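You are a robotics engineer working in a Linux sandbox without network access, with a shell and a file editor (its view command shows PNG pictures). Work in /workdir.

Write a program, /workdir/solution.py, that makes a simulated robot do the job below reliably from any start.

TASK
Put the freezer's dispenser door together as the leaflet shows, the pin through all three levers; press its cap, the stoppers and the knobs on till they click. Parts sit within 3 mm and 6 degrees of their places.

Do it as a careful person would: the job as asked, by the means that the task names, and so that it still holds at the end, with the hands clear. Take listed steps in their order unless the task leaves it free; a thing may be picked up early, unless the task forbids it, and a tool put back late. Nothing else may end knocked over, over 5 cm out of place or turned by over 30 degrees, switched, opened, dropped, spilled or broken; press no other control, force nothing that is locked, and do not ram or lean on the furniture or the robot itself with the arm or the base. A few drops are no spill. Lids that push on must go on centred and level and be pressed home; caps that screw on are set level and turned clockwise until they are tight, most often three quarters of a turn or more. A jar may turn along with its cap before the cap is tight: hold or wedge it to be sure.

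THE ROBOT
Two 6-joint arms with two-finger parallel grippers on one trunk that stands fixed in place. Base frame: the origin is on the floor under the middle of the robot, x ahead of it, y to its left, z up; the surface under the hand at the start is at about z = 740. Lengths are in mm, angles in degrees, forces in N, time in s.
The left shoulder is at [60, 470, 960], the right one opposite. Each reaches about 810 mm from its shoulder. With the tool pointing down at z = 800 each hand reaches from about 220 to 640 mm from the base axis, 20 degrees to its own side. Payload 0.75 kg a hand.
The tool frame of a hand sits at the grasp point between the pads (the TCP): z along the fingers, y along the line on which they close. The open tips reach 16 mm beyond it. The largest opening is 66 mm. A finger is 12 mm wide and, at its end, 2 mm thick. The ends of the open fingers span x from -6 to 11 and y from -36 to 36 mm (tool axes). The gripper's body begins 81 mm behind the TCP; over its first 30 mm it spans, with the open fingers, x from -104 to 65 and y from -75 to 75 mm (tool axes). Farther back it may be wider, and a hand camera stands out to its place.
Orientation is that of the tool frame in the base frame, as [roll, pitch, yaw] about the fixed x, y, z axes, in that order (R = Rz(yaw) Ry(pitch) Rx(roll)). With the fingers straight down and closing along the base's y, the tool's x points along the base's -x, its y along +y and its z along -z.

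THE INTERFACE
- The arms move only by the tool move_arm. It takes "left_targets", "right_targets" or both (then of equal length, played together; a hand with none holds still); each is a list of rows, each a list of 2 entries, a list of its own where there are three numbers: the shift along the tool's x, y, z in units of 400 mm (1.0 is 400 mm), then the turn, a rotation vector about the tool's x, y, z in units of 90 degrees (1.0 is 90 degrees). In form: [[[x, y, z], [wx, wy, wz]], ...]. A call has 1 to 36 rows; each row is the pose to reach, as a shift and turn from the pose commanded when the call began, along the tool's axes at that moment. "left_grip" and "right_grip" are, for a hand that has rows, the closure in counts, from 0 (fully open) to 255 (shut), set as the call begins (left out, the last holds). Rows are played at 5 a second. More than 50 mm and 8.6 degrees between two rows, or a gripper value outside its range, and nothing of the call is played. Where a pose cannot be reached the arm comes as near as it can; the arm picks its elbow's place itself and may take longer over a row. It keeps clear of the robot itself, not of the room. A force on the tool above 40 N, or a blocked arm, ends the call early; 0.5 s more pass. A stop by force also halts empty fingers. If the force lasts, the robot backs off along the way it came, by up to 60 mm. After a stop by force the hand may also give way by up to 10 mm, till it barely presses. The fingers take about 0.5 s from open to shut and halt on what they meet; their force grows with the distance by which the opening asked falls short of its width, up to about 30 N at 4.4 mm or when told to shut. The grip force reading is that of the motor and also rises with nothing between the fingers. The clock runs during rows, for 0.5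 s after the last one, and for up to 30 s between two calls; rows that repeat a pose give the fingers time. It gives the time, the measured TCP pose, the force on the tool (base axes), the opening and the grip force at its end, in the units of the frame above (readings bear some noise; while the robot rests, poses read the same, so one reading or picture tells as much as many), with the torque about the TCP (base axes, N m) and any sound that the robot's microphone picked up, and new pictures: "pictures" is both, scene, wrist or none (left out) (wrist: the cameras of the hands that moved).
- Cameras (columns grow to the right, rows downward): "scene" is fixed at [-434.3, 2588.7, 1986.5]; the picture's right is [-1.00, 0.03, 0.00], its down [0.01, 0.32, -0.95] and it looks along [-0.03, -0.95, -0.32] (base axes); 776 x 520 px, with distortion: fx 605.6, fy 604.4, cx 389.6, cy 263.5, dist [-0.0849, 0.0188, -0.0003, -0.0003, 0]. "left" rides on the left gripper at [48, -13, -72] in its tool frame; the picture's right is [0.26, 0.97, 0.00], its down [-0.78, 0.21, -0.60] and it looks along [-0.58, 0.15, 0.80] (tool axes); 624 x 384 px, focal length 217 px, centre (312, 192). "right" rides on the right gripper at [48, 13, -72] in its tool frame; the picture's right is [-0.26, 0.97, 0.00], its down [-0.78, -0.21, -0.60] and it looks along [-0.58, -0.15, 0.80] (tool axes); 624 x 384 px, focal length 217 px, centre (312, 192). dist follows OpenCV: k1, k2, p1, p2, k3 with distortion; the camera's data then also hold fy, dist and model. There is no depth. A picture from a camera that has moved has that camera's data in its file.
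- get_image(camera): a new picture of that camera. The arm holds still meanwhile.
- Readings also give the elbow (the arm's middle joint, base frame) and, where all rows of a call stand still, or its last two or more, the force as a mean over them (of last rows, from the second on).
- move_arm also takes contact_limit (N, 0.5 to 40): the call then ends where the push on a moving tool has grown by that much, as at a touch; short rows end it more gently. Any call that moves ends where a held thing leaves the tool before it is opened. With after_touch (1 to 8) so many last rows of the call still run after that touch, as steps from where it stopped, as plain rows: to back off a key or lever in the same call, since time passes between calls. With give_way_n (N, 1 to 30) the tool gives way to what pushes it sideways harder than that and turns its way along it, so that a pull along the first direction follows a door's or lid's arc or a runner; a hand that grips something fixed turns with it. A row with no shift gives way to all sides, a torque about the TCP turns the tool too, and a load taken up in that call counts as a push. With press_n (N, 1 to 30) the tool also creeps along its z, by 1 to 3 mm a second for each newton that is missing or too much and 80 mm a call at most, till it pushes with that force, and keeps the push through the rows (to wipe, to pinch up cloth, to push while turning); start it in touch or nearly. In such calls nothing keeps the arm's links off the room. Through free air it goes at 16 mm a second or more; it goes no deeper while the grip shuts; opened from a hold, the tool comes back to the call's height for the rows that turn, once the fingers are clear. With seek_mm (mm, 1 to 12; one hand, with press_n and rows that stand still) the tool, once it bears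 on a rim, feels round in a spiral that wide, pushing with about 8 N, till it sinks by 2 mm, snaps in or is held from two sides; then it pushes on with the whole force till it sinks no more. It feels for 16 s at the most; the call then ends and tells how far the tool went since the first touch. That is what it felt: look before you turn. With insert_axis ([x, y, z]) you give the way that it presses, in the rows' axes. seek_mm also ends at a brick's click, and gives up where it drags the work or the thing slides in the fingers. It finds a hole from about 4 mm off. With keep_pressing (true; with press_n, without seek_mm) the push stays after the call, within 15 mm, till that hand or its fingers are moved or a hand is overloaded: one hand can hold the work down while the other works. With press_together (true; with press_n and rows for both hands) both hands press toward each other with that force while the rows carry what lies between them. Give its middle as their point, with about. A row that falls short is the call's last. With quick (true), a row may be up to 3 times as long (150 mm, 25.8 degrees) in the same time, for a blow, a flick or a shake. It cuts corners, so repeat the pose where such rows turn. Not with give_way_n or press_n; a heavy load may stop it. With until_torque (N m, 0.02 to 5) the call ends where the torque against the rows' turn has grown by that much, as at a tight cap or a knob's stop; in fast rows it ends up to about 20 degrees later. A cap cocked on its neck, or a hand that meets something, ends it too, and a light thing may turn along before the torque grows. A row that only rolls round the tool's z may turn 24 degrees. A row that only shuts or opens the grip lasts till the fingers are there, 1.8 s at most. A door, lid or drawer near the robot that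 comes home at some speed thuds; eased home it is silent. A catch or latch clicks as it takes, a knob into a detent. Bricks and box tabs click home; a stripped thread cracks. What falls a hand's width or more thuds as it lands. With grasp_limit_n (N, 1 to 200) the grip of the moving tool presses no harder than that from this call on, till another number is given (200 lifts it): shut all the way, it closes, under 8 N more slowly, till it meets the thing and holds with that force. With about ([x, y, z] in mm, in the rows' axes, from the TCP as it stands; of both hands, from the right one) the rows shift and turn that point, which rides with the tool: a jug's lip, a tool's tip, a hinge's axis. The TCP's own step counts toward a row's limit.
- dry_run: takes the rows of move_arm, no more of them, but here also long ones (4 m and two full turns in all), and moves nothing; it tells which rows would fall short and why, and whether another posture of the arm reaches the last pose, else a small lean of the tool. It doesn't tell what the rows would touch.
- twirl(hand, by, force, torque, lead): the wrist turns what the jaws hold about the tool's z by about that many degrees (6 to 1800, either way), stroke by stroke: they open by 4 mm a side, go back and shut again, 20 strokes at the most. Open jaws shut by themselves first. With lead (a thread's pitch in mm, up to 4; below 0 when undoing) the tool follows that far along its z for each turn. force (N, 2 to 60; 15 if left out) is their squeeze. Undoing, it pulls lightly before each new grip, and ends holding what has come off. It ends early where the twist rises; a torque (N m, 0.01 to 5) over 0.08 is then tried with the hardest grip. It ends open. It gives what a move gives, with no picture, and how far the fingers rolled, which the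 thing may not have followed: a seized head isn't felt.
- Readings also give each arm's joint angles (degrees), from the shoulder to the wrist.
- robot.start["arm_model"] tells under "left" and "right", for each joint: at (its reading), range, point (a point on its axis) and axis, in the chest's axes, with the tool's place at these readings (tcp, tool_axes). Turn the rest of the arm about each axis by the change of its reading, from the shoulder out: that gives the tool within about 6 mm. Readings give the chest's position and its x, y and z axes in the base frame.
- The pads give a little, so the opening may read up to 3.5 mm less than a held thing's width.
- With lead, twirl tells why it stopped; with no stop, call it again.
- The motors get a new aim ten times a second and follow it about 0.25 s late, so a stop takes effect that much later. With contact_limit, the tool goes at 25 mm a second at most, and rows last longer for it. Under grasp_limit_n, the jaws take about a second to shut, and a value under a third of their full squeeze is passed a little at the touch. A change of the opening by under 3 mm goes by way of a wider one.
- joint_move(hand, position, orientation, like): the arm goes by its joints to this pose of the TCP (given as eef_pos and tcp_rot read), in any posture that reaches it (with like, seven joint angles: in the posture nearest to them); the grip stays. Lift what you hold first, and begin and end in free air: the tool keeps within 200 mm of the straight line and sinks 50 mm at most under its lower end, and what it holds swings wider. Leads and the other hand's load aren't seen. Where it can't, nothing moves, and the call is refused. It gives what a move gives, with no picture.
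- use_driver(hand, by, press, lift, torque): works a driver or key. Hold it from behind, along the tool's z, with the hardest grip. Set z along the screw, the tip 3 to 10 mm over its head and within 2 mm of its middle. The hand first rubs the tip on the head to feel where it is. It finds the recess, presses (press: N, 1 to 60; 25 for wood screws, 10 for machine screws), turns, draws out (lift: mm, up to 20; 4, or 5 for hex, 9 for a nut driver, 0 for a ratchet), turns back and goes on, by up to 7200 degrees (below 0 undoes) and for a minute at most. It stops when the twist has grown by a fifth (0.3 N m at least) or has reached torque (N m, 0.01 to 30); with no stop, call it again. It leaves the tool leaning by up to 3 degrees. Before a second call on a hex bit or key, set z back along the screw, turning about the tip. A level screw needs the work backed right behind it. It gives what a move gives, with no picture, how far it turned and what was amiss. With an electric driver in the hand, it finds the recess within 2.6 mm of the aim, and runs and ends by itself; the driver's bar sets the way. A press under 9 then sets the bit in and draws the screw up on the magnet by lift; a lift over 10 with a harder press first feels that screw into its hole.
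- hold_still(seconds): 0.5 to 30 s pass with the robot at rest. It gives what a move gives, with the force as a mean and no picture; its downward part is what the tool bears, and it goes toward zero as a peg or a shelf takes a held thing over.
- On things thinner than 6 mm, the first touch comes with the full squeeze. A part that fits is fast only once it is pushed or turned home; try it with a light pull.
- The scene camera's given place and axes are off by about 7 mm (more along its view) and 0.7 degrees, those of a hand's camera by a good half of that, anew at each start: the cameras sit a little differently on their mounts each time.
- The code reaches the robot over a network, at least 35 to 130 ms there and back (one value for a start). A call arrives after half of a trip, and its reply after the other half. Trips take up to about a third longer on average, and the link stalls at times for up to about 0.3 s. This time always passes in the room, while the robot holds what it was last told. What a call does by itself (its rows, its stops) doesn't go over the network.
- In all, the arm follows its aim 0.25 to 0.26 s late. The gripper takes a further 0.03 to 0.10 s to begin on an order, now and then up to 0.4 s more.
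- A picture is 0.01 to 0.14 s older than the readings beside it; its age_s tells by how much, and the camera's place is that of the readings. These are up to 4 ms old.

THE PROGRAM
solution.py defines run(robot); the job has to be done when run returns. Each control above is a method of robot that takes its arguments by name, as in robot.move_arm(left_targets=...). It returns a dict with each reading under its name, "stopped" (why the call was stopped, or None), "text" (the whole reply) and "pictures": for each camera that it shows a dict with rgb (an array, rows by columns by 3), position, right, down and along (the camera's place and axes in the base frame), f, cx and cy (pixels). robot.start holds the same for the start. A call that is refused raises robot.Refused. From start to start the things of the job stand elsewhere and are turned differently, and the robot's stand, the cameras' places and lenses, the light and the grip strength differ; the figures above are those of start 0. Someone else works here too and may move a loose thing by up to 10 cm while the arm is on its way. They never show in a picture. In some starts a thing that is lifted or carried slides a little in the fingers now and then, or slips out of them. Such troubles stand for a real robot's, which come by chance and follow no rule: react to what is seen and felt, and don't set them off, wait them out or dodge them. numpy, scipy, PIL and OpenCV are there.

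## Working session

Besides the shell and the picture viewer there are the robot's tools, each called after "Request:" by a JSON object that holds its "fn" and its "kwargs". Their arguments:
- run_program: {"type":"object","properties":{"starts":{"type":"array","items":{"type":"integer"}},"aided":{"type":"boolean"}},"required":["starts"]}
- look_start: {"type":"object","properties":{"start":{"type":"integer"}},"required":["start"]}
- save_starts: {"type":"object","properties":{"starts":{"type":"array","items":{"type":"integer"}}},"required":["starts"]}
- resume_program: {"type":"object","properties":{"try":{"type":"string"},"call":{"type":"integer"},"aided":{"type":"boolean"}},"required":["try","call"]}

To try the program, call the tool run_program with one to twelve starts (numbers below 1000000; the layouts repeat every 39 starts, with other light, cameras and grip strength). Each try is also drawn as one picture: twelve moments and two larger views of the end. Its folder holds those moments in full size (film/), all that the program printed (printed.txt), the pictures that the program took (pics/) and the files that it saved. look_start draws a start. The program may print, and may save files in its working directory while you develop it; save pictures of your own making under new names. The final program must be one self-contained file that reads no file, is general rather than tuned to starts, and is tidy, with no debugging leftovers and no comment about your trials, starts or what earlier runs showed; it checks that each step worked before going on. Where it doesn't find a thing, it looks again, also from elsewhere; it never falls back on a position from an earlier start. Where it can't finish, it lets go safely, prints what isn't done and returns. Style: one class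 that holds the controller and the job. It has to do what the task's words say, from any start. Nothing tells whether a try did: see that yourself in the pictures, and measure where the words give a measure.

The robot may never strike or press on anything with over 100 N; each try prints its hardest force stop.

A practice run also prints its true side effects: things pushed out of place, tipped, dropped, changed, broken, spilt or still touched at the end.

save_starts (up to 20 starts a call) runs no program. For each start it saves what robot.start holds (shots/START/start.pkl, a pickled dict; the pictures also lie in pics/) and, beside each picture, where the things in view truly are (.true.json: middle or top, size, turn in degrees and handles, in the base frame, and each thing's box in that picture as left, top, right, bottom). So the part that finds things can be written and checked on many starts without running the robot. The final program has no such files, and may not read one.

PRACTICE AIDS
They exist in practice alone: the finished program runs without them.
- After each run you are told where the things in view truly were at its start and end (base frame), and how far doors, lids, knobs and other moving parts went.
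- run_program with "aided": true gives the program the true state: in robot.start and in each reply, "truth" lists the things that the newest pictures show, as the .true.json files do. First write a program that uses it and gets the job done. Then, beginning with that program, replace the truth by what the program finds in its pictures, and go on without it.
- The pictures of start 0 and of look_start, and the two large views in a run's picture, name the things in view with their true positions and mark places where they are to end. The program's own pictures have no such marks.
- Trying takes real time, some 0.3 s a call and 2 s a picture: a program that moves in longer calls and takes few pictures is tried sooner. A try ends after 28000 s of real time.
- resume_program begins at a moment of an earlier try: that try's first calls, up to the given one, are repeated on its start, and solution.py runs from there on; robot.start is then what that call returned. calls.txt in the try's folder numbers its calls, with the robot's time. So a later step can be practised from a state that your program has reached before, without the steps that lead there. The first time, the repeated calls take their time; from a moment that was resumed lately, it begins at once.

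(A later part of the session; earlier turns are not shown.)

```bash
cd /workdir; cat src/c_parts.py src/d_see.py
```

```text
# ---------------------------------------------------------------- the things

DOOR_TOP = 846.0
BORES = (55, 0, -55)
HINGE = np.array([-34.0, 0, 12])
EARS = ((-78.3, -66.5), (-43.5, -11.5), (11.5, 43.5), (66.5, 78.3))
PAD = np.array([3.4, 0, 8])
WIDE = 66.0


def door_shape():
    """The door in its jig; the origin is the middle bore's mouth and the ears are toward -x."""
    door = new_shape()
    add_box(door, (-46, -100, -68), (26, 100, -1.2), [(0, 1), (2, 1)], 1.5, dark=True)
    add_box(door, (25, -121.6, -98.2), (35.1, 121.6, 0), fillet=3, dark=True)
    add_box(door, (-64.3, -149.6, -106), (59.3, 149.6, -100.7), gap=4, weight=0.5)
    door.boxes.append((np.array([36.0, -100, -100]), np.array([45.0, 100, -10]), 0))
    for x, y, radius in [(0, y, 13.35) for y in BORES] + [(7.9, y, 5.35) for y in (84, -84)]:
        add_ring(door, (x, y, -1), 2, radius, (-1, 1), arc=RIM, crease=True, dark=True, weight=2)
        add_ring(door, (x, y, 0), 2, radius + 1, (-0.38, 0.92), arc=0.92, dark=-1, weight=2)
    for low, high in EARS:
        door.rods.append((HINGE, 1, 11, low, high))
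        door.boxes.append((HINGE + (-11.5, low, -18), HINGE + (11.5, high, 0), 1))
        for y, side in ((low, -1), (high, 1)):
            add_edge(door, spaced(HINGE + Y * (low + 1), HINGE + Y * (high - 1), 2.3), Y * side, 0, MANTLE, 11.5)
            add_ring(door, HINGE + Y * (y - side), 1, 10.5, (1, side), (-90, 90), fillet=1, crease=True)
            add_ring(door, HINGE + Y * y, 1, 5.7, (-1, side), crease=True, weight=0.5)
            for x in (-1, 1):
                top = HINGE + (10.5 * x, y - side, 0)
                add_line(door, top - Z * 11, top, (x, side, 0), 2.5, fillet=1, crease=True)
    for side in (-1, 1):
        add_line(door, (-44, 98.5 * side, -1.5), (25, 98.5 * side, -1.5), (0, side, 1), fillet=1.5, dark=True)
        add_box(door, (-54.8, 101 * side, -100.7), (21.6, 109.8 * side, -47.5), [(2, -1)], crease=True)
        add_box(door, (-54.8, 78 * side, -100.7), (-47.1, 101 * side, -47.5), [(2, -1), (1, side)], crease=True)
    return door


def turned_shape(*profile, gap=1.5):
    shape = new_shape()
    add_lathe(shape, profile, gap=gap)
    return shape


def lever_shape():
    """The origin lies under the hub's axis and the fork points along x."""
    lever = new_shape()
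    add_lathe(lever, [(6, 24), (6, 75), (4, 75), (4, 89), (3, 90)], centre=(8, 0, 0))
    add_box(lever, (0, -11, 0), (18, 11, 24), [(0, -1)], 0.5, 2.4, crease=True)
    add_box(lever, (18, -11, 0), (29, 11, 8), [(0, -1), (0, 1)], 0.3, 2, crease=True)
    add_line(lever, (29, -5.6, 8), (29, 5.6, 8), (1, 0, 1), 2, crease=True)
    lever.rods.append((Z * 12, 1, 12, -11, 11))
    for side in (-1, 1):
        add_edge(lever, spaced((0, -11, 12), (0, 11, 12), 2), Y * side, 0, MANTLE, 12)
        add_ring(lever, (0, 10.5 * side, 12), 1, 11.5, (1, side), (180, 360), fillet=0.5, crease=True)
        add_ring(lever, (0, 11 * side, 12), 1, 6, (-1, side), crease=True)
        add_box(lever, (29, 5.6 * side, 0), (40, 11 * side, 8), [(0, -1), (0, 1)], 0.3, 1.5, crease=True)
        for z, up in ((8, 1), (0, -1)):
            add_line(lever, (40, 5.6 * side, z), (44, 7.5 * side, z), (0.4, -side, up), 1.4, crease=True)
            add_line(lever, (40, 11 * side, z), (44, 9 * side, z), (0.4, side, up), 1.4, crease=True)
    return lever


def block_shape(*corners):
    shape = new_shape()
    for low, high in zip(corners[::2], corners[1::2]):
        add_box(shape, low, high)
    return shape


def finger_shape(opening):
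    """The edges of both fingers' blades, in the tool's frame."""
    shape = new_shape()
    for side in (-1, 1):
        far, near, heel, far_root, near_root, heel_root = (np.array([
            (-1.5, 0, 16), (8.3, 0, 16), (8.3, 1.7, 16), (-20.8, 5.3, -38), (17.5, 2.4, -28.2), (15.5, 17.3, -19.4)])
            + Y * opening / 2) * (1, side, 1)
        inner, back, front, outer = -Y * side, unit((-1, 0, 0.3)), unit((1, 0, 0.21)), unit((0, side, 0.44))
        for a, b, one, other in ((far, far_root, inner, back), (near, near_root, inner, front), (far, near, inner, Z),
                                 (heel, heel_root, front, outer), (near, heel, front, Z)):
            add_line(shape, a, b, one + other, 1.4, arc=unit(one + other) @ one, dark=True)
    return shape


def finger_hulls(opening):
    """Corner points whose convex hulls enclose the fingers."""
    blade = [(-1.8, 0, 16), (-1.8, 2, 16), (8.4, 0, 16), (8.4, 2, 16),
             (-22, 5.5, -43), (-22, 28.5, -43), (20.6, 3, -43), (20.6, 28.5, -43)]
    root = [(x, y, z) for y in (3, 29) for x, z in ((-22, -43), (-30, -56), (-30, -68), (18, -64), (26, -61),
                                                    (29.3, -53), (26, -45), (18, -42))]
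    return [(np.array(hull) + Y * opening / 2) * (1, side, 1) for side in (-1, 1) for hull in (blade, root)]


def palm_shape(hand):
    """The gripper's body with both camera housings."""
    y = -13 * SIDE[hand]
    return block_shape((-24, -75, -118), (24, 75, -68), (25, y - 13, -92), (66, y + 13, -62),
                       (-106, -23, -140), (-25, 23, -98), (-32, -36, -225), (32, 36, -118))


def cloud(shape, gap=10):
    """Points all over the shape's solids."""
    points = []
    for low, high, _ in shape.boxes:
        grid = np.array(list(itertools.product(*(np.linspace(a, b, int((b - a) / gap) + 2) for a, b in zip(low, high)))))
        points += list(grid[((grid == low) | (grid == high)).any(1)])
    for centre, axis, radius, h0, h1 in shape.rods:
        points += [centre + EYE[axis] * h + radius * (EYE[axis - 2] * np.cos(a) + EYE[axis - 1] * np.sin(a))
                   for h in np.linspace(h0, h1, int((h1 - h0) / gap) + 2) for a in np.arange(8) * np.pi / 4]
    return np.array(points)


def new_kind(shape, width, grips, travel, force, way=-Z, axis=(0, 0, 0), symmetric=True):
    """A kind of part. It is gripped, where it is width thick, at one of the heights grips on its upright axis, and
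    goes home with this force, moving by travel along way (in its own frame) after it first meets the door."""
    return Record(shape=shape, cloud=cloud(shape), width=width, grips=grips, travel=travel, force=force, way=way,
                  axis=np.array(axis, float), symmetric=symmetric)


DOOR = door_shape()
LEAFLET = block_shape((0, -215, 0), (30, 215, 300))
HOLDER = block_shape((-18, -52, 0), (18, 52, 26))
CRADLE = block_shape((-18, -72, 0), (18, 72, 7), (-15, -56, 0), (15, -44, 28), (-15, 44, 0), (15, 56, 28))
VALVE = new_kind(turned_shape((11.5, 0), (13, 1.5), (13, 61), (5, 61), (5, 74), (12, 74), (12, 87.3), (11.3, 88), gap=2.5),
                 24, (82,), 62, 14)
STOPPER = new_kind(turned_shape((3.7, 0), (5, 1.3), (5, 30), (9, 30), (9, 46.8), (7.8, 48)), 18, (43,), 30, 28)
LEVER = new_kind(lever_shape(), 12, (42, 55, 68), 56, 8, way=X, axis=(8, 0, 0), symmetric=False)
PIN = new_kind(turned_shape((1.5, 0), (4, 6), (4, 172), (10, 172), (10, 195), (9, 196), gap=3), 8, (125,), 172, 22)
CAP = new_kind(turned_shape((9.3, 0), (10, 0.7), (10, 23.2), (9.2, 24)), 20, (15,), 15, 28)
KNOB = new_kind(turned_shape((10.5, 0), (11.3, 1), (11.3, 15), (12.5, 30), (11.5, 38.6), (6.6, 42)), 25, (30,), 15, 28)


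def leaflet_steps():
    """The leaflet's steps: name, kind, colour and place on the door of each part."""
    steps = [("twist valve" if y == 0 else "draw valve", VALVE, "blue" if y == 0 else "white", pose((0, y, -62)))
             for y in BORES]
    steps += [("stopper", STOPPER, "red", pose((8, y, -30))) for y in (84, -84)]
    steps += [("lever", LEVER, "steel", pose((HINGE[0], y, 0))) for y in BORES]
    steps += [("pin", PIN, "steel", pose(HINGE + Y * 93.5, X * 90)), ("cap", CAP, "green", pose(HINGE + Y * 78.5, X * -90))]
    steps += [(colour + " knob", KNOB, colour, pose((HINGE[0] + 8, y, 75)))
              for colour, y in zip(("cream", "pink", "brown"), BORES)]
    return [Record(name=name, kind=kind, colour=colour, seat=seat, done=False) for name, kind, colour, seat in steps]


# ---------------------------------------------------------------- pictures

def new_view(picture, camera, mask):
    """A picture made ready for edge fitting, with the camera's pose and the pixels that the hand covers."""
    image = cv2.GaussianBlur(picture["rgb"].astype(np.float32), (0, 0), 0.7)
    return Record(image=image, camera=camera, mask=mask, f=picture["f"],
                  centre=np.array([picture["cx"], picture["cy"]]) - 0.5, field=None,
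                  dx=cv2.Sobel(image, -1, 1, 0, ksize=1) / 2, dy=cv2.Sobel(image, -1, 0, 1, ksize=1) / 2)


def project(view, points):
    """The pixels of points given in the camera's frame."""
    return points[..., :2] / np.maximum(points[..., 2:], 1e-3) * view.f + view.centre


def uncovered(view, pixels):
    column, row = np.moveaxis(pixels.clip(-1, 9999).round().astype(int), -1, 0)
    height, width = view.mask.shape
    inside = (column > 2) & (column < width - 3) & (row > 2) & (row < height - 3)
    return inside & ~view.mask[row * inside, column * inside]


def sample(image, pixels, how=cv2.INTER_LINEAR):
    return cv2.remap(image, pixels.astype(np.float32), None, how, borderMode=cv2.BORDER_REPLICATE)


def visible(view, shape, T, others=()):
    """The shape's edge samples that show in the view, with how their pixels move under a step() of the shape."""
    seen = inv(view.camera) @ T
    eye = inv(seen)[:3, 3]
    points, out, shows, dark = outline(shape, eye)
    local = apply(seen, points)
    index = np.flatnonzero(shows & (local[:, 2] > 15) & uncovered(view, project(view, local)))
    index = index[~hides(shape, eye, points[index], 0.35)]
    for other, where in others:
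        back = inv(where) @ view.camera
        index = index[~hides(other, back[:3, 3], apply(back, local[index]), -0.5)]
    local, points = local[index], points[index]
    depth = local[:, 2, None, None]
    shift = view.f / depth * (seen[:2, :3] - local[:, :2, None] / depth * seen[2, :3])
    tangent = np.einsum("nij,nj->ni", shift, shape.edges[index, 3:6])
    normal = unit(tangent)[:, ::-1] * (1, -1)
    normal[np.einsum("ni,nij,nj->n", normal, shift, out[index]) < 0] *= -1
    return Record(index=index, pixel=project(view, local), normal=normal, dark=dark[index],
                  weight=shape.edges[index, 13] * np.minimum(1, norm(tangent)),
                  motion=np.concatenate([shift, np.radians(np.cross(points[:, None], shift))], axis=2))


def edge_strength(across, along, image):
    """Near 1 for a clear edge of the direction asked for, near 0 for none."""
    contrast = np.maximum(norm(across) - 1.5 * norm(along) - 1, 0) / (0.5 * image.mean(-1) + 25)
    return contrast / (contrast + 0.12)


def match_edges(view, edges, sigma):
    """For each edge sample, how far along its normal the picture's edge lies and how sure that is."""
    reach = int(2.5 * sigma + 1)
    steps = np.arange(-reach - 0.5, reach + 0.6, 0.5)
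    pixels = edges.pixel[:, None] + steps[:, None] * edges.normal[:, None]
    dx, dy, image = (sample(layer, pixels, cv2.INTER_CUBIC) for layer in (view.dx, view.dy, view.image))
    nx, ny = edges.normal.T[..., None, None]
    across = dx * nx + dy * ny
    strength = edge_strength(across, dy * nx - dx * ny, image) * (across.sum(2) * edges.dark[:, None] >= 0)
    size = norm(across)
    before, here, after = size[:, :-2], size[:, 1:-1], size[:, 2:]
    miss = steps[1:-1] + (0.25 * (before - after) / np.minimum(before - 2 * here + after, -1e-6)).clip(-0.5, 0.5)
    weight = strength[:, 1:-1] * (here >= before) * (here > after) * np.exp(-miss**2 / (2 * sigma**2))
    total = weight.sum(1)
    return (weight * miss).sum(1) / (total + 1e-9), total / (total + 0.25)


def refine(views, shape, T, guess, prior, others=(), sigmas=(2.5, 2, 1.5, 1.2, 1, 0.8, 0.7, 0.7)):
    """Moves the pose T until the shape's edges lie on those of the views; prior is what is known about the guess."""
    for sigma in sigmas:
        information, pull, found, total = np.zeros((6, 6)), np.zeros(6), 0.0, 0.0
        for view in views:
            edges = visible(view, shape, T, others)
            if len(edges.index):
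                miss, sure = match_edges(view, edges, sigma)
                rows = np.einsum("ni,nij->nj", edges.normal, edges.motion)
                weight = sure * edges.weight / 2
                information += rows.T @ (rows * weight[:, None])
                pull += rows.T @ (weight * miss)
                found, total = found + sure @ edges.weight, total + edges.weight.sum()
        T = T @ step(np.linalg.solve(information + prior, pull + prior @ offset(inv(T) @ guess)))
    moved = offset(inv(guess) @ T)
    return Record(pose=T, information=information, score=found / (total + 5), seen=total, surprise=moved @ prior @ moved)


def edge_field(view):
    """Blurred edge strength for sixteen directions of the step from dark to light, for rough searches."""
    if view.field is None:
        layers = []
        for angle in np.radians(np.arange(16) * 22.5):
            across = view.dx * float(np.cos(angle)) + view.dy * float(np.sin(angle))
            along = view.dy * float(np.cos(angle)) - view.dx * float(np.sin(angle))
            strength = edge_strength(across, along, view.image) * (across.sum(2) > 0)
            strength[view.mask] = 0.15
            layers.append(cv2.GaussianBlur(cv2.dilate(strength, np.ones((3, 3))), (0, 0), 1.5))
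        view.field = (np.array(layers) * 255).astype(np.uint8)
    return view.field


def locate(views, shape, guess, spread, others=(), tries=4):
    """The pose near the guess (spread: covariance, or six deviations) in which the shape best fits the views."""
    covariance = np.diag(np.square(spread, dtype=float)) if np.ndim(spread) == 1 else spread
    prior, root = np.linalg.inv(covariance), np.linalg.cholesky(covariance)
    random, starts = np.random.default_rng(0), []

    def merit(about, steps):
        total, weights = np.zeros(len(steps)), 1e-9
        for view in views:
            edges = visible(view, shape, about, others)
            some = slice(None, None, len(edges.index) // 160 + 1)
            field = edge_field(view)
            column, row = (edges.pixel[some, :, None] + edges.motion[some] @ steps.T).round().astype(int).swapaxes(0, 1)
            at = row.clip(0, field.shape[1] - 1), column.clip(0, field.shape[2] - 1)
            way = np.round(bearing(edges.normal[some].T) / 22.5).astype(int)[:, None]
            values = np.maximum(field[(way % 16, *at)], field[((way + 8) % 16, *at)] * (edges.dark[some, None] == 0))
            total, weights = total + edges.weight[some] @ values / 255, weights + edges.weight[some].sum()
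        return total / weights

    if tries:
        steps = 1.3 * random.standard_normal((4000, 6)) @ root.T
        for share in (0.4, 0.2, 0.1):
            best = steps[np.argsort(-merit(guess, steps))[:60]]
            steps = np.vstack([best, best.repeat(30, 0) + share * random.standard_normal((1800, 6)) @ root.T])
        steps = steps[np.argsort(-merit(guess, steps))]
        while len(steps) and len(starts) < tries:
            starts.append(guess @ step(steps[0]))
            steps = steps[norm(np.linalg.solve(root, (steps - steps[0]).T).T) > 1]
    fits = [refine(views, shape, T, guess, prior, others) for T in [guess] + starts]
    return max(fits, key=lambda fit: fit.score - 0.002 * fit.surprise)
```

```bash
cd /workdir; cat dev.py plan0.py solution.py
```

```text
import pickle,glob,sys,time
for _f in sorted(glob.glob('/workdir/src/[a-d]_*.py')): exec(compile(open(_f).read(),_f,'exec'))
np.set_printoptions(suppress=True,linewidth=200,precision=2)
def read_pose(r,h):
    T=pose(r[h+'_eef_pos']); T[:3,:3]=Rotation.from_euler('xyz',r[h+'_tcp_rot'],degrees=True).as_matrix(); return T
def given(pic):
    T=pose(pic['position']); T[:3,:3]=Rotation.from_matrix(np.array([pic['right'],pic['down'],pic['along']]).T).as_matrix(); return T
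def draw(view,items,sc=2,box=None,mask=False,gamma=.7):
    im=cv2.resize(np.clip(getattr(view,'rgb',view.image),0,255).astype(np.uint8)[:,:,::-1],None,fx=sc,fy=sc,interpolation=cv2.INTER_CUBIC)
    im=(255*(im/255.)**gamma).astype(np.uint8)
    for k,(sh,T) in enumerate(items):
        e=visible(view,sh,T,[o for j,o in enumerate(items) if j!=k])
        for p in e.pixel: cv2.circle(im,tuple(((p+.5)*sc*16-8).astype(int)),10,[(0,255,0),(0,0,255),(0,255,255),(255,0,255)][k%4],-1,cv2.LINE_AA,4)
    if mask: cv2.drawContours(im,cv2.findContours(cv2.resize(view.mask.astype(np.uint8),im.shape[1::-1],interpolation=0),cv2.RETR_LIST,1)[0],-1,(255,0,255),1)
    im=cv2.rotate(im,cv2.ROTATE_180)
    return im if box is None else im[int(box[1]*sc):int(box[3]*sc),int(box[0]*sc):int(box[2]*sc)]
def tile(ims,cols,name='/workdir/m.png'):
    H=max(i.shape[0] for i in ims); W=max(i.shape[1] for i in ims)
    ims=[np.pad(i,((0,H-i.shape[0]),(0,W-i.shape[1]),(0,0))) for i in ims]
    while len(ims)%cols: ims.append(ims[0]*0)
    cv2.imwrite(name,np.vstack([np.hstack(ims[i:i+cols]) for i in range(0,len(ims),cols)]))
def label(im,t):
    im=im.copy(); cv2.putText(im,t,(4,14),0,.5,(0,0,0),3); cv2.putText(im,t,(4,14),0,.5,(0,255,255),1); return im
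def bundle(build,P,free,views,Ts,sigs=(1.5,1,.7,.7),prior=(.01,)*6,psig=3.,eps=.05,groups=None):
    """shape parameters + one pose per group of views; build(P,view)"""
    P=dict(P); Ts=[T.copy() for T in Ts]; P0=dict(P); T0=[T.copy() for T in Ts]; m=len(free); N=m+6*len(Ts); groups=groups or list(range(len(views)))
    for sig in sigs:
        for it in range(2):
            H=np.zeros((N,N)); g=np.zeros(N); stat=[]; cache={}
            for j,v in zip(groups,views):
                key=getattr(v,'key',0)
                if key not in cache: cache[key]=build(P,key),[build({**P,k:P[k]+eps},key) for k in free]
                sh,alt=cache[key]; T=Ts[j]; e=visible(v,sh,T)
                if len(e.index)<5: continue
                miss,w=match_edges(v,e,sig); sure=w; w=w*e.weight; S=inv(v.camera)@T; eye=inv(S)[:3,3]; J=np.zeros((len(miss),N))
                for k,a in enumerate(alt):
                    if len(a.edges)==len(sh.edges): J[:,k]=np.clip(((project(v,apply(S,outline(a,eye)[0][e.index]))-e.pixel)*e.normal).sum(1)/eps,-10,10)
                J[:,m+6*j:m+6*j+6]=np.einsum('ni,nij->nj',e.normal,e.motion)
                H+=J.T@(J*w[:,None]); g+=J.T@(w*miss); stat.append((len(w),w.sum()/e.weight.sum(),np.sqrt((w*miss**2).sum()/w.sum())))
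            pw=np.r_[np.full(m,1/psig**2),np.tile(prior,len(Ts))]
            x0=np.r_[[P0[k]-P[k] for k in free],np.concatenate([offset(inv(T)@t0) for T,t0 in zip(Ts,T0)])]
            d=np.linalg.solve(H+np.diag(pw),g+pw*x0)
            for k,x in zip(free,d): P[k]+=x
            Ts=[T@step(d[m+6*j:][:6]) for j,T in enumerate(Ts)]
    return P,Ts,np.array(stat)
from dev import *
import functools
A=pickle.load(open('allp.pkl','rb'))
@functools.lru_cache(None)
def hand_cloud(hand,opening):
    H=finger_hulls(opening); P=[cloud(palm_shape(hand),13),H[1],H[3]]
    for b in (H[0],H[2]):
        for t in np.linspace(0,1,8):
            c=b[:4]+t*(b[4:]-b[:4]); P+=[c,(c[[0,0,1,2]]+c[[1,2,3,3]])/2]
    P=np.vstack(P); return P,np.interp(P[:,2],(-45,10),(0,5))
def thing(shape,T,**k):
    c=cloud(shape,30); m=(c.min(0)+c.max(0))/2; return Record(shape=shape,pose=T,middle=m,half=np.ptp(c,axis=0)/2,**k)
def gap(things,hand,T,opening):
    q=inverse(hand,T); F=joint_frames(hand,q); P,bonus=hand_cloud(hand,opening); P=np.vstack([apply(T,P),spaced(F[2][:3,3],F[3][:3,3],40)]); bonus=np.r_[bonus,np.full(len(P)-len(bonus),-35)]
    g=min(25,(P[:,2]+bonus).min()-TABLE)
    for t in things:
        L=apply(inv(t.pose),P); near=(np.abs(L-t.middle)-t.half).max(1)+bonus<g
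        if near.any(): g=min(g,(clearance(t.shape,L[near])+bonus[near]).min())
    return g
TILTS=(8,18,28,36,44,52,60)
def grasp(kind,height,heading,tilt,flip=0): return leaning(kind.axis+Z*height,heading,tilt)@spin(Z*flip)@pose(-PAD)
def options(things,kind,T,seat):
    out=[]
    for hand,tilt,height,heading in itertools.product(HANDS,TILTS if kind is not PIN else (45,60,75,90),kind.grips,range(-180,180,10)):
        G=T@grasp(kind,height,heading,tilt); m=joint_margin(inverse(hand,G))
        if m<0: continue
        way=T[:3,:3]@kind.way
        if kind is PIN and seat: G=pose(-way*65)@G
        ends=[pose(-way*(kind.travel+8-65*(kind is PIN)))@G] if seat else [pose(Z*15)@G]
        m=min([m]+[joint_margin(inverse(hand,E)) for E in ends])
        if m<0: continue
        w=kind.width+(10 if seat else 16); g=gap(things,hand,G,w)
        if g<7: continue
        g=min([g]+[gap(things,hand,E,kind.width) for E in ends]+[max(min(gap(things,hand,pose(d*k)@G,w) for k in (20,40)) for d in (-G[:3,2],Z))])
        if g>=7: out.append((hand,tilt,height,heading,round(g),round(m)))
    return out
if __name__=='__main__':
  for s in map(int,sys.argv[1:]):
    tr=A[s]; c=[t for t in tr if t['name']=='dispenser door'][0]['centre']; D=pose((c[0]+1,c[1],DOOR_TOP)); parts=[]
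    KN={'draw valve':VALVE,'twist valve':VALVE,'prime stopper':STOPPER,'draw lever':LEVER,'lever knob':KNOB,'pin cap':CAP,'pivot pin':PIN}
    for t in tr:
        k=KN.get(t['name'])
        if k is None: continue
        T=pose((*t['centre'][:2],TABLE))
        if k is LEVER: T=T@spin(Z*(t['yaw']+90))@pose(-16*X)
        if k is PIN: T=pose(np.array(t['centre'])+Y*98,X*90)
        parts.append(thing(k.shape,T,kind=k,name=t['name'],used=False))
    fix=[thing(DOOR,D),thing(HOLDER,pose((c[0]+50,c[1]-220,TABLE))),thing(CRADLE,pose((c[0]-124,c[1]-226,TABLE)))]
    rep=[]
    for st in leaflet_steps():
        C=[p for p in parts if p.kind is st.kind and not p.used and (st.kind is not VALVE or p.name==st.name)]
        if not C: rep.append('?'); continue
        S=D@st.seat; best=None
        for p in C:
            others=fix+[o for o in parts if o is not p]
            so=options(others,st.kind,S,True); po=options(others,st.kind,p.pose,False)
            key=(lambda o:o[:3]) if st.kind.symmetric else (lambda o:o[:4])
            both={key(o) for o in so}&{key(o) for o in po}
            r=(min((b[1] for b in both),default=99),-len(po),p,len(so))
            if best is None or r[:2]<best[:2]: best=r
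            if st.kind is KNOB: break
        p=best[2]; rep.append(st.name[0]+('%d'%best[0] if best[0]<99 else 'R' if best[1] and best[3] else ' NO(%d,%d,%s)'%(-best[1],best[3],(p.pose[:2,3]-D[:2,3]).round()))); p.used=True; p.pose=S
    print(s,c[:2],*rep,flush=True)
import sys; sys.path.insert(0,'/workdir')
from dev import *
class M:
    def __init__(s,robot):
        s.r=robot; s.now=robot.start; s.cmd={h:read_pose(s.now,h) for h in HANDS}; s.log=[]
        s.mid={h:np.array([0,1.2,.7,0,0,0.]) for h in HANDS}; s.half={h:np.array([.3,.72,.58,.25,.2,.25]) for h in HANDS}
    def q(s,h): return inverse(h,read_pose(s.now,h))
    def send(s,h,Q,tag,**k):
        rows=[]
        for q in Q:
            d=offset(inv(s.cmd[h])@forward(h,q)); rows.append([list(d[:3]/400),list(d[3:]/90)])
        s.now=s.r.move_arm(**{h+'_targets':rows},**k); s.cmd[h]=forward(h,Q[-1]); s.now.update(hand=h,qc=Q[-1],tag=tag); s.log.append(s.now)
        if s.now['stopped']: print(len(s.log),tag,s.now['stopped']); s.cmd[h]=read_pose(s.now,h)
    def go(s,h,T,tag,pace=25,learn=True,hold=1,**k):
        q0=s.q(h); T0=forward(h,q0); d=offset(inv(T0)@T); n=int(np.ceil(max(norm(d[:3])/pace,norm(d[3:])/6)))
        P=[q0]+[inverse(h,T0@step(d*(i+1)/n)) for i in range(n)]
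        D=np.diff(P,axis=0); S=np.sign(D)*(np.abs(D)>.03/n)
        Q=[q0-s.mid[h]]+[p-s.mid[h]+g*s.half[h] for p,g in zip(P[1:],S)]
        s.send(h,Q+Q[-1:]*hold,tag,**k); e=s.q(h)-P[-1]; s.now.update(T=T,S=S[-1],q0=q0,qd=P[-1])
        if learn:
            s.mid[h]+=e*np.abs(S[-1])*[.1,.5,.5,.15,.15,.15]; s.half[h]-=e*S[-1]*.2
        return offset(inv(T)@read_pose(s.now,h))
def run(robot):
    m=M(robot); rng=np.random.default_rng(1); h='right'
    door=[t for t in robot.start['truth'] if t['name']=='dispenser door'][0]['centre']
    m.go('left',leaning((330,330,1010),0,0),'x')
    K=np.array([200,300,250,80,70,15.])
    for tilt,az in ((35,60),(10,20)):
        base=leaning((door[0]-8,door[1]-30,875),az,tilt)
        m.go(h,pose(Z*80)@base,'x',right_grip=255); m.go(h,pose(Z*20)@base,'x'); m.go(h,pose(Z*10)@base,'free',pictures='wrist'); m.go(h,base,'free',pictures='wrist')
        T=m.cmd[h].copy()
        for z in range(3,40,3):
            m.send(h,[inverse(h,pose(-Z*z)@T)]*3,'down')
            if m.now['stopped'] or m.now[h+'_ft_force'][2]>4: break
        q=m.q(h)-m.mid[h]; J=jacobian(h,q)[:3]/1000
        for F in [(0,0,-8),(0,0,-16),(0,0,-24),(0,0,-16),(5,0,-16),(0,0,-16),(-5,0,-16),(0,5,-16),(0,-5,-16),(8,8,-24),(-8,-8,-24),(8,-8,-24),(-8,8,-24),(0,0,-8),(0,0,-3)]:
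            a=m.now['qc']; b=q+np.degrees(J.T@F/K); m.send(h,[a+(b-a)*min(1,i/3) for i in range(1,8)],'wig',pictures='wrist' if F[2]<-20 or F[2]>-9 else 'none'); m.now['F']=F
            if m.now['stopped']: break
        m.go(h,pose(Z*10)@base,'free',pictures='wrist',learn=False)
    pickle.dump(m.log,open('log.pkl','wb'))
```

```bash
cd /workdir; kill -- -$(cat /tmp/bash_jobs.1000/3645e0c53aef/pid); cat > t.py <<'E'
from dev import *
A=pickle.load(open('allp.pkl','rb'))
for t in A[1]: print({k:v for k,v in t.items() if k not in('box',)})
for s in range(39):
    tr=A[s]; c=np.array([t for t in tr if t['name']=='dispenser door'][0]['centre'])
    P=[t for t in tr if t['name'] in ('draw valve','twist valve','prime stopper','draw lever','lever knob','pin cap')]
    print(s,c[:2],len(P),[(t['name'].split()[1][:3],*map(int,np.array(t['centre'][:2])-c[:2])) for t in P if t['centre'][0]>c[0]+30 and abs(t['centre'][1]-c[1])<190])
E
python t.py
```

```text
{'name': 'draw valve', 'centre': [493.0, 352.0, 784.0], 'size': [26.0, 26.0, 88.0], 'yaw': 95.0, 'tilt': 0, 'foot_top_z': [740.0, 828.0]}
{'name': 'draw lever', 'centre': [355.0, 432.0, 785.0], 'size': [22.0, 56.0, 90.0], 'yaw': 93.0, 'tilt': 0, 'foot_top_z': [740.0, 830.0]}
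{'name': 'twist valve', 'centre': [598.0, 146.0, 784.0], 'size': [26.0, 26.0, 88.0], 'yaw': -85.0, 'tilt': 0, 'foot_top_z': [740.0, 828.0]}
{'name': 'draw lever', 'centre': [295.0, 265.0, 785.0], 'size': [22.0, 56.0, 90.0], 'yaw': 83.0, 'tilt': 0, 'foot_top_z': [740.0, 830.0]}
{'name': 'draw valve', 'centre': [377.0, 274.0, 784.0], 'size': [26.0, 26.0, 88.0], 'yaw': -36.0, 'tilt': 0, 'foot_top_z': [740.0, 828.0]}
{'name': 'draw lever', 'centre': [615.0, 342.0, 785.0], 'size': [22.0, 56.0, 90.0], 'yaw': 1.0, 'tilt': 0, 'foot_top_z': [740.0, 830.0]}
{'name': 'pivot pin', 'centre': [345.0, -226.0, 762.0], 'size': [20.0, 20.0, 196.0], 'yaw': 0.0, 'tilt': 90, 'foot_top_z': [751.0, 773.0]}
{'name': 'lever knob', 'centre': [590.0, -259.0, 761.0], 'size': [25.0, 25.0, 42.0], 'yaw': -96.0, 'tilt': 0, 'foot_top_z': [740.0, 782.0]}
{'name': 'lever knob', 'centre': [586.0, 26.0, 761.0], 'size': [25.0, 25.0, 42.0], 'yaw': -32.0, 'tilt': 0, 'foot_top_z': [740.0, 782.0]}
{'name': 'lever knob', 'centre': [565.0, -156.0, 761.0], 'size': [25.0, 25.0, 42.0], 'yaw': 107.0, 'tilt': 0, 'foot_top_z': [740.0, 782.0]}
{'name': 'prime stopper', 'centre': [494.0, -461.0, 764.0], 'size': [18.0, 18.0, 48.0], 'yaw': 58.0, 'tilt': 0, 'foot_top_z': [740.0, 788.0]}
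{'name': 'dispenser door', 'centre': [469.0, 0.0, 809.0], 'size': [244.0, 90.0, 122.0], 'yaw': -90.0, 'tilt': 0, 'foot_top_z': [748.0, 870.0]}
0 [469.   0.] 12 [('val', 72, 178), ('sto', 125, 123)]
1 [469.   0.] 10 [('val', 129, 146), ('kno', 117, 26), ('kno', 96, -156)]
2 [ 469. -100.] 11 [('kno', 131, -116), ('sto', 108, 82)]
3 [ 519. -100.] 12 [('sto', 107, -41)]
4 [ 469. -100.] 11 [('lev', 118, 98)]
5 [519.  50.] 12 [('val', 70, 178), ('val', 135, 50), ('lev', 123, -41), ('sto', 168, -163)]
6 [469.   0.] 12 [('lev', 154, 141), ('sto', 113, -95), ('sto', 141, 48)]
7 [469.   0.] 12 [('val', 137, 30), ('kno', 91, -160), ('kno', 116, -87)]
8 [419.  50.] 11 [('kno', 110, -86), ('sto', 85, -185), ('cap', 89, 83)]
9 [ 469. -100.] 11 [('kno', 118, -73), ('sto', 107, -117)]
10 [519.  50.] 12 []
11 [ 469. -100.] 11 [('kno', 164, -189), ('sto', 150, -42)]
12 [ 469. -150.] 12 [('lev', 127, 56), ('kno', 129, -14), ('kno', 103, -142)]
13 [419. -50.] 12 [('kno', 156, -139), ('kno', 120, 141), ('cap', 117, -12)]
14 [469. -50.] 12 [('kno', 132, 138)]
15 [519.  50.] 12 [('lev', 173, 185), ('kno', 95, -63)]
16 [ 469. -150.] 11 [('val', 101, 49), ('kno', 102, -128), ('sto', 147, -61)]
17 [419.   0.] 12 [('val', 79, 12), ('kno', 105, -66), ('sto', 167, -169), ('cap', 117, 139)]
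18 [ 469. -150.] 12 [('kno', 150, 20), ('sto', 155, -115)]
19 [ 519. -100.] 11 [('lev', 143, 119), ('kno', 159, -71), ('kno', 132, 44), ('sto', 86, -167)]
20 [469.   0.] 12 [('val', 143, -16), ('cap', 157, 189)]
21 [ 469. -100.] 12 [('val', 163, 127), ('kno', 155, 27), ('kno', 88, -187), ('sto', 160, -124)]
22 [419.  50.] 12 [('lev', 190, 139), ('lev', 103, -37), ('kno', 159, 76)]
23 [ 469. -100.] 12 [('val', 107, 126), ('kno', 118, -92), ('kno', 145, 71)]
24 [419. -50.] 11 [('lev', 141, 148), ('kno', 132, -127)]
25 [ 469. -100.] 12 [('kno', 147, -165), ('kno', 107, -56), ('sto', 97, 59)]
26 [519. -50.] 12 [('kno', 112, -63), ('kno', 132, 0), ('sto', 84, 71)]
27 [ 469. -100.] 12 [('lev', 137, 92), ('kno', 108, -24)]
28 [519.  50.] 12 [('sto', 119, -59)]
29 [ 469. -100.] 12 [('val', 127, 52), ('kno', 136, 3), ('sto', 116, -103), ('sto', 112, -173)]
30 [ 469. -100.] 12 [('val', 107, 103), ('val', 137, 21), ('kno', 110, -51), ('sto', 145, -123)]
31 [419. -50.] 12 [('sto', 111, 46), ('sto', 125, -72)]
32 [ 469. -100.] 11 [('kno', 92, 30), ('sto', 122, 98), ('cap', 137, -52)]
33 [ 469. -100.] 12 [('lev', 132, 170), ('val', 120, 59), ('kno', 89, -46)]
34 [ 419. -150.] 12 [('val', 180, 148), ('kno', 104, 99), ('kno', 116, -71)]
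35 [ 469. -100.] 12 [('kno', 237, -158), ('kno', 150, 56)]
36 [419. -50.] 10 [('lev', 141, 160), ('kno', 103, -160), ('cap', 100, -5)]
37 [469.  50.] 11 []
38 [419. -50.] 12 [('val', 169, 188), ('lev', 123, 117), ('kno', 99, -94), ('sto', 130, -142), ('cap', 151, -79)]
```

```bash
cd /workdir; ls runs runs/005_start0 runs/012_start0 start0/pics v | head -80; cat mont.py crop.py ff.py df.py kin1.py
```

```text
runs:
002_start1
004_start0
005_start0
006_start0
007_start0
007_start6
008_start0
009_start0
010_start0
011_start0
011_start6
012_start0
012_start6

runs/005_start0:
calls.txt
film
film.png
log.pkl
pics
printed.txt
solution.py

runs/012_start0:
calls.txt
film
film.png
log.pkl
pics
printed.txt
solution.py

start0/pics:
000_left.json
000_left.png
000_right.json
000_right.png
000_scene.json
000_scene.png

v:
a11.png
a13.png
a14.png
a15.png
a16.png
a17.png
a18.png
a19.png
a2.png
a20.png
a21.png
a22.png
a23.png
a24.png
a25.png
a26.png
a27.png
a29.png
a3.png
a30.png
a31.png
a32.png
a4.png
a5.png
a6.png
a7.png
a8.png
a9.png
b10.png
b11.png
b15.png
b16.png
b19.png
b2.png
b20.png
b25.png
b28.png
b29.png
import sys,cv2,numpy as np
# usage: mont.py out cols scale files...
out,cols,sc=sys.argv[1],int(sys.argv[2]),float(sys.argv[3])
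ims=[]
for f in sys.argv[4:]:
    im=cv2.imread(f); im=cv2.rotate(im,cv2.ROTATE_180)
    im=cv2.resize(im,None,fx=sc,fy=sc,interpolation=cv2.INTER_CUBIC if sc>1 else cv2.INTER_AREA)
    cv2.putText(im,f.split('/')[-1][:-4],(4,14),0,0.5,(0,255,255),1); ims.append(im)
while len(ims)%cols: ims.append(ims[0]*0)
cv2.imwrite(out,np.vstack([np.hstack(ims[i:i+cols]) for i in range(0,len(ims),cols)]))
import sys,cv2,numpy as np
# crop.py out cols size file:x0,y0,x1,y1 ...  (upright coordinates)
out,cols,S=sys.argv[1],int(sys.argv[2]),int(sys.argv[3])
ims=[]
for a in sys.argv[4:]:
    f,b=a.split(':'); x0,y0,x1,y1=map(int,b.split(','))
    im=cv2.rotate(cv2.imread(f),cv2.ROTATE_180)[y0:y1,x0:x1]
    s=S/im.shape[1]; im=cv2.resize(im,(S,int(im.shape[0]*s)),interpolation=cv2.INTER_CUBIC); ims.append(im)
H=max(i.shape[0] for i in ims)
ims=[np.pad(i,((0,H-i.shape[0]),(0,0),(0,0))) for i in ims]
while len(ims)%cols: ims.append(ims[0]*0)
cv2.imwrite(out,np.vstack([np.hstack(ims[i:i+cols]) for i in range(0,len(ims),cols)]))
from dev import *
FP=dict(xa=-1.6,xb=8.3,y0=.0,t=1.8,xc=-27.2,yc=7.1,xd=20.6,ydi=3.25,yd=28,xd1=20.1)
def fingers(p,w):
    g=Record(**p); s=new_shape()
    for k in (-1,1):
        V=lambda x,y,z: np.array([x,k*(w/2+y),z],float)
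        A0,B0,B1=V(g.xa,g.y0,16),V(g.xb,g.y0,16),V(g.xb,g.y0+g.t,16)
        C0,D0,D1=V(g.xc,g.yc,-56),V(g.xd,g.ydi,-43),V(g.xd1,g.yd,-43)
        inner,far,near,outer,tip=np.array([0,-k,0.]),unit([-1,0,.3]),unit([1,0,.21]),unit([0,k,.44]),Z
        for a,b,n1,n2,n in ((A0,A0+(C0-A0)*.75,inner,far,40),(B0,B0+(D0-B0)*.75,inner,near,30),(B1,B1+(D1-B1)*.6,near,outer,30),(A0,B0,inner,tip,8),(B0,B1,near,tip,2)):
            N=unit(n1+n2); add_line(s,a,b,N,gap=norm(b-a)/(n+.5),dark=True,arc=N@n1)
    return s
NOMASK=np.zeros((384,624),bool)
if __name__=='__main__':
    out={}; ims=[]
    for s in range(12):
        S=pickle.load(open(f'shots/{s}/start.pkl','rb'))
        for h in HANDS:
            pic=S['pictures'][h]; M=inv(read_pose(S,h))@given(pic); v=new_view(pic,M,NOMASK); t=time.time()
            f=locate([v],fingers(FP,S[h+'_grip_width']),np.eye(4),[3,3,3,.5,.5,.5])
            print(s,h,offset(f.pose),round(f.score,2),round(time.time()-t,2))
            if s<6: ims.append(draw(v,[(fingers(FP,66),f.pose)],.8,(0,0,624,280)))
    tile(ims,3)
from ff import *
FP=pickle.load(open('fp.pkl','rb'))
a=np.radians(np.arange(0,360,30))
HULLS=[[(-1.8,0,16),(8.4,0,16),(-1.8,2,16),(8.4,2,16),(-28,7,-56),(-28,22,-56),(20.6,3,-43),(20.6,28.5,-43),(0,4,-64),(0,28,-64)],
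  [(18+11*np.cos(t),y,-53+11*np.sin(t)) for t in a for y in (3,29)]]
def fmask(v,w,M,grow=3):
    m=np.zeros((384,624),np.uint8)
    for k in (-1,1):
        for V in HULLS:
            Xc=apply(inv(M),(np.array(V)+[0,w/2,0])*[1,k,1]); Xc[:,2]=np.maximum(Xc[:,2],2)
            cv2.fillConvexPoly(m,cv2.convexHull(project(v,Xc).round().astype(np.int32)),1)
    return cv2.dilate(m,np.ones((2*grow+1,2*grow+1),np.uint8))>0
DP=dict(xF=-46,xB=25,yb=100,zb=-70,px1=36,py=122,pz0=-98,pz1=0,by=55,br=13.4,bz=-1.3,sx=8,sy=84,sr=5.4,sz=-1.3,hx=-34,hz=12,er=12,e1=11.5,e2=43.5,e3=66.5,e4=78.5,hr=5.8,
 wx0=-55,wx1=22.6,wy0=101.5,wy1=110.4,wz=-48,fy=78.7,fx=-47,qF=-64,qB=61,qy=150,qz=-101,cF=-48,cB=49.5,cy=139,cr=3.7,rb=1.5,rp=3,ef=1,bc=14.5,sc=6.8,bx=0,zt=0)
def door(p,key=0):
    g=Record(**p); s=new_shape()
    add_box(s,(g.xF,-g.yb,g.zb),(g.xB+1,g.yb,-1.2),[(0,1),(2,1)],g.rb,3.03,dark=True)
    add_box(s,(g.xB,-g.py,g.pz0),(g.px1,g.py,g.pz1),[],g.rp,3.03,dark=True)
    add_box(s,(g.qF,-g.qy,-106),(g.qB,g.qy,g.qz),gap=4.1,weight=.5)
    for x,y,r,z,c in ((0,-g.by,g.br,g.bz,g.bc),(0,0,g.br,g.bz,g.bc),(0,g.by,g.br,g.bz,g.bc),(g.sx,g.sy,g.sr,g.sz,g.sc),(g.sx,-g.sy,g.sr,g.sz,g.sc)):
        add_ring(s,np.array((x,y,z)),2,r,(-1,1),arc=RIM,crease=True,dark=True,weight=2); add_ring(s,np.array((x,y,0)),2,r-z,(-.38,.92),arc=.924,dark=-1,weight=2)
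    for k in (-1,1):
        add_line(s,(g.xF+2,k*(g.yb-g.rb),-g.rb),(g.xB,k*(g.yb-g.rb),-g.rb),(0,k,1),fillet=g.rb,dark=True)
        add_line(s,(g.xF+g.rb,k*98,-g.rb),(g.xF+g.rb,k*80,-g.rb),(-1,0,1),fillet=g.rb,dark=True)
        for a,b in ((g.e1,g.e2),(g.e3,g.e4)):
            lo,hi=sorted((k*a,k*b)); c=np.array((g.hx,0,g.hz))
            s.rods.append((c,1,g.er-.5,lo,hi)); s.boxes.append((np.array((g.hx-g.er,lo,-6)),np.array((g.hx+g.er,hi,g.hz)),1))
            for sg in (1,-1): add_edge(s,spaced(c+Y*(lo+1),c+Y*(hi-1),2.3),Y*sg,0*Y,-2,g.er)
            for y,u in ((lo,-1),(hi,1)):
                add_ring(s,c+Y*(y-u*g.ef),1,g.er-g.ef+1e-3,(1,u),(-90,90),fillet=g.ef,crease=True)
                add_ring(s,c+Y*y,1,g.hr,(-1,u),crease=True,weight=.5)
                for q in (-1,1): add_line(s,(g.hx+q*(g.er-g.ef),y-u*g.ef,1),(g.hx+q*(g.er-g.ef),y-u*g.ef,g.hz),(q,u,0),2.5,fillet=g.ef,crease=True)
        add_box(s,(g.wx0,k*g.wy0,g.qz),(g.wx1,k*g.wy1,g.wz),[(2,-1)],gap=3.03,crease=True)
        add_box(s,(g.wx0,k*g.fy,g.qz),(g.fx,k*g.wy0,g.wz),[(2,-1),(1,k)],gap=3.03,crease=True)
    return s
def mount(L,h):
    R=[r for r in L if r.get('tag')=='cal' and r['hand']==h]
    pic=dict(R[0]['pictures'][h]); M=inv(read_pose(R[0],h))@given(pic); pic['rgb']=np.mean([r['pictures'][h]['rgb'] for r in R[:8]],0)
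    f=locate([new_view(pic,M,NOMASK)],fingers(FP,66),np.eye(4),[3.5,3.5,3.5,.4,.4,.4]); return inv(f.pose)@M,f
if __name__=='__main__':
    D=door(DP); print(len(D.edges)); out={}
    for s,dc in ((0,None),(6,None)):
        A=pickle.load(open('allp.pkl','rb'))[s]; c=[t for t in A if t['name']=='dispenser door'][0]['centre']; W=pose((c[0]+1,c[1],846))
        L=pickle.load(open(f'runs/007_start{s}/log.pkl','rb'))
        for h in HANDS:
            M,f=mount(L,h); print(s,h,offset(f.pose),f.score); off=np.zeros(6); data=[]
            for i,r in enumerate(L):
                if r.get('tag') in('cal','loop') and r['hand']==h and r.get('pictures'):
                    q=inverse(h,read_pose(r,h)); cam=forward(h,q+off)@M; v=new_view(r['pictures'][h],cam,None); v.mask=fmask(v,66,M)
                    n=len(data); Jc=np.array([offset(inv(W)@cam@inv(forward(h,q+off+e*.01)@M)@W)/.01 for e in np.eye(6)]).T
                    cov=Jc@np.diag(np.square([1,1,1,2,2,3] if n<3 else [.4]*6))@Jc.T+np.diag([4,4,4,.1,.1,.1])
                    f=locate([v],D,W,cov,tries=6 if n<3 else 2)
                    data.append(Record(i=i,q=q,cam=W@inv(f.pose)@cam,H=f.information,score=f.score,tag=r['tag'],qc=inverse(h,pose(r['cmd'][0])@np.block([[r['cmd'][1],np.zeros((3,1))],[np.zeros(3),1]]))))
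                    off=least_squares(lambda x:np.r_[np.concatenate([offset(inv(W)@forward(h,d.q+x)@M@inv(d.cam)@W)*[1,1,1,3,3,3] for d in data]),x/2],off,loss='soft_l1').x
            print(off,np.array([d.score for d in data])); out[s,h]=(M,W,data)
    pickle.dump(out,open('cal.pkl','wb'))
from dev import *
out=pickle.load(open('cal2.pkl','rb'))
def grav(h,q):
    F=joint_frames(h,q); pts=[(apply(F[1],(30,0,180)),.9,2),(apply(F[2],(0,0,150)),.8,3),(apply(F[6],(0,0,-130)),1.0,6)]
    tau=np.zeros(6)
    for p,m,n in pts:
        for j,k in list(enumerate((2,1,1,2,1,2)))[:n]: tau[j]+=np.cross(p-F[j][:3,3],(0,0,-9.8*m))@F[j][:3,k]/1000
    return tau
for (s,h),(M,W,data) in out.items():
  for mode in ('off','grav','grav+lash'):
    def model(x,d):
        q=d.q+x[:6]
        if 'grav' in mode: q=q+x[15:21]*d.tau
        if 'lash' in mode: q=q+x[21:27]*np.tanh((d.q-d.qc-[0,1.2,.7,0,0,0])/.2)
        return forward(h,q)@step(np.r_[x[27:30],0,0,0])@M@spin(x[6:9])
    for d in data: d.tau=grav(h,d.q); d.C=np.linalg.cholesky(np.linalg.inv(np.linalg.inv(d.H)*4+np.diag([.3**2]*3+[.08**2]*3))).T
    def err(x,d): return offset(inv(W)@d.cam@inv(model(x,d))@W@step(np.r_[x[9:12],0,0,x[12]]))
    def res(x): return np.r_[np.concatenate([d.C@err(x,d) for d in data]),x[:6]/3,x[6:9]/.3,x[9:12]/[.5,.5,.2],x[12]/.3,x[13:15],x[15:21]/1,x[21:27]/.5,x[27:30]/1]
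    r=least_squares(res,np.zeros(30)); x=r.x; E=np.array([err(x,d) for d in data])
    print(s,h,mode,'rms',E.std(0),'cost %.0f'%r.cost,'off',x[:6],'mount',x[6:9],x[27:30],'door',x[9:13]); 
    if 'grav' in mode: print('      g',x[15:21],'lash',x[21:27])
print(np.sqrt(np.diag(np.linalg.inv(data[12].H))),np.array([d.tau for d in data]).std(0))
```

View /workdir/runs/012_start6/film.png

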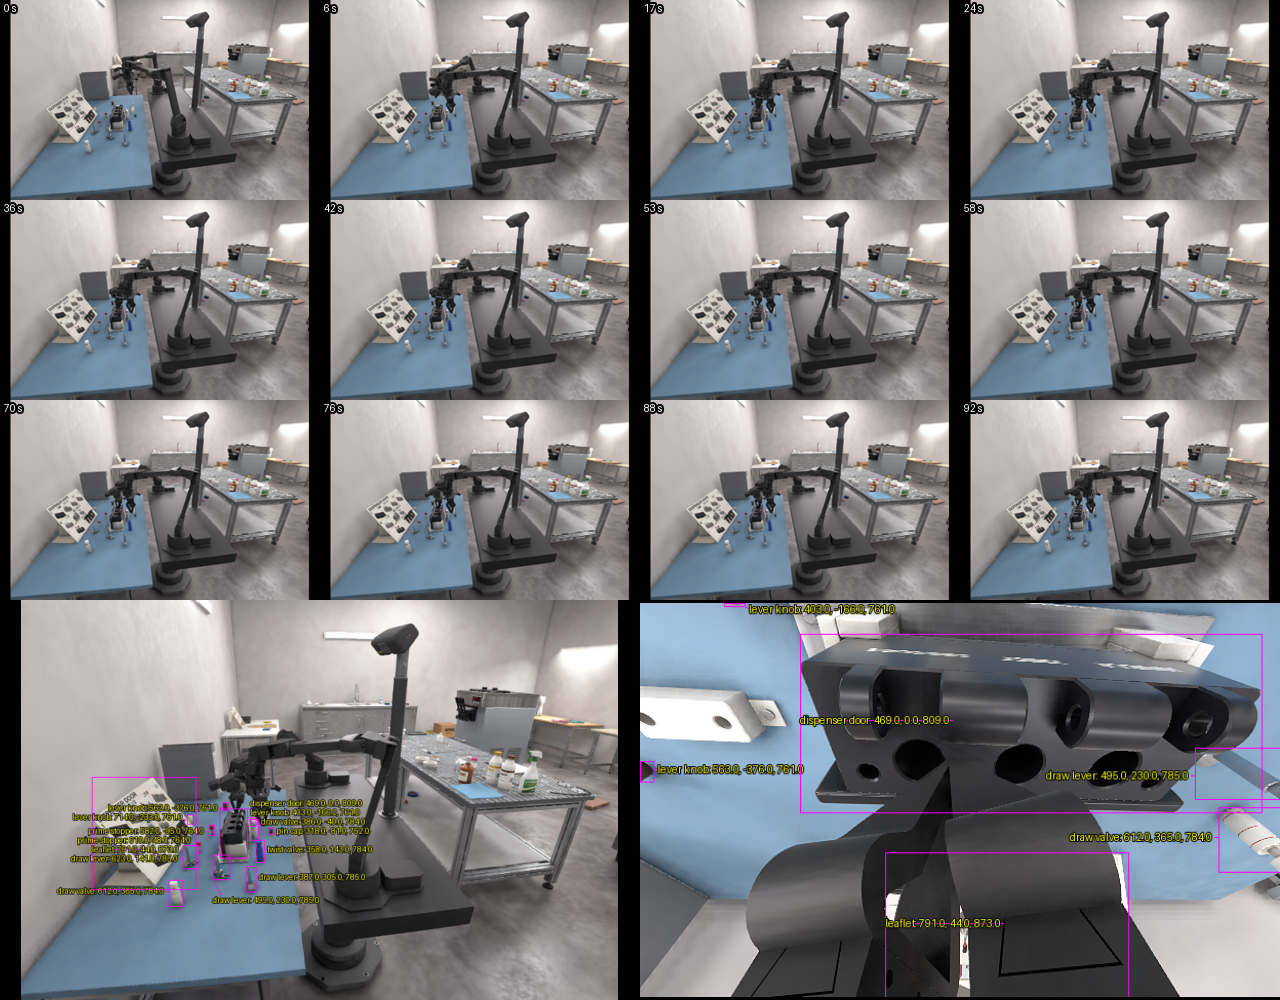

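```bash
cd /workdir; ls runs/012_start6/film; python -c "
import pickle
S=pickle.load(open('shots/0/start.pkl','rb'))
for k,v in S['arm_model']['right'].items(): print(k,v)
"
```

```text
00_0s.png
01_6s.png
02_17s.png
03_24s.png
04_36s.png
05_42s.png
06_53s.png
07_58s.png
08_70s.png
09_76s.png
10_88s.png
11_92s.png
at [53.54, 24.19, 0.0, 66.08, 0.02, 91.11, 53.22]
range [[-175.0, 175.0], [-104.0, 70.0], [0.0, 0.0], [2.0, 178.0], [-175.0, 175.0], [-105.0, 126.0], [-175.0, 175.0]]
point [[60.0, -470.0, -48.1], [60.0, -470.0, 0.0], [60.0, -470.0, 0.0], [165.3, -327.4, 249.3], [284.2, -166.6, 248.3], [343.6, -86.2, 247.8], [342.1, -88.2, 143.1]]
axis [[0.0, 0.0, 1.0], [-0.8043, 0.5942, 0.0], [0.0, 0.0, 0.0], [-0.8043, 0.5942, 0.0], [0.5942, 0.8043, -0.0047], [-0.8043, 0.5942, 0.0004], [-0.0147, -0.0192, -0.9997]]
slides [False, False, False, False, False, False, False]
tcp [340.7, -90.0, 48.2]
tool_axes [[-0.9999, -0.0047, 0.014], [-0.0049, 0.9998, -0.0191], [-0.0139, -0.0192, -0.9997]]
```

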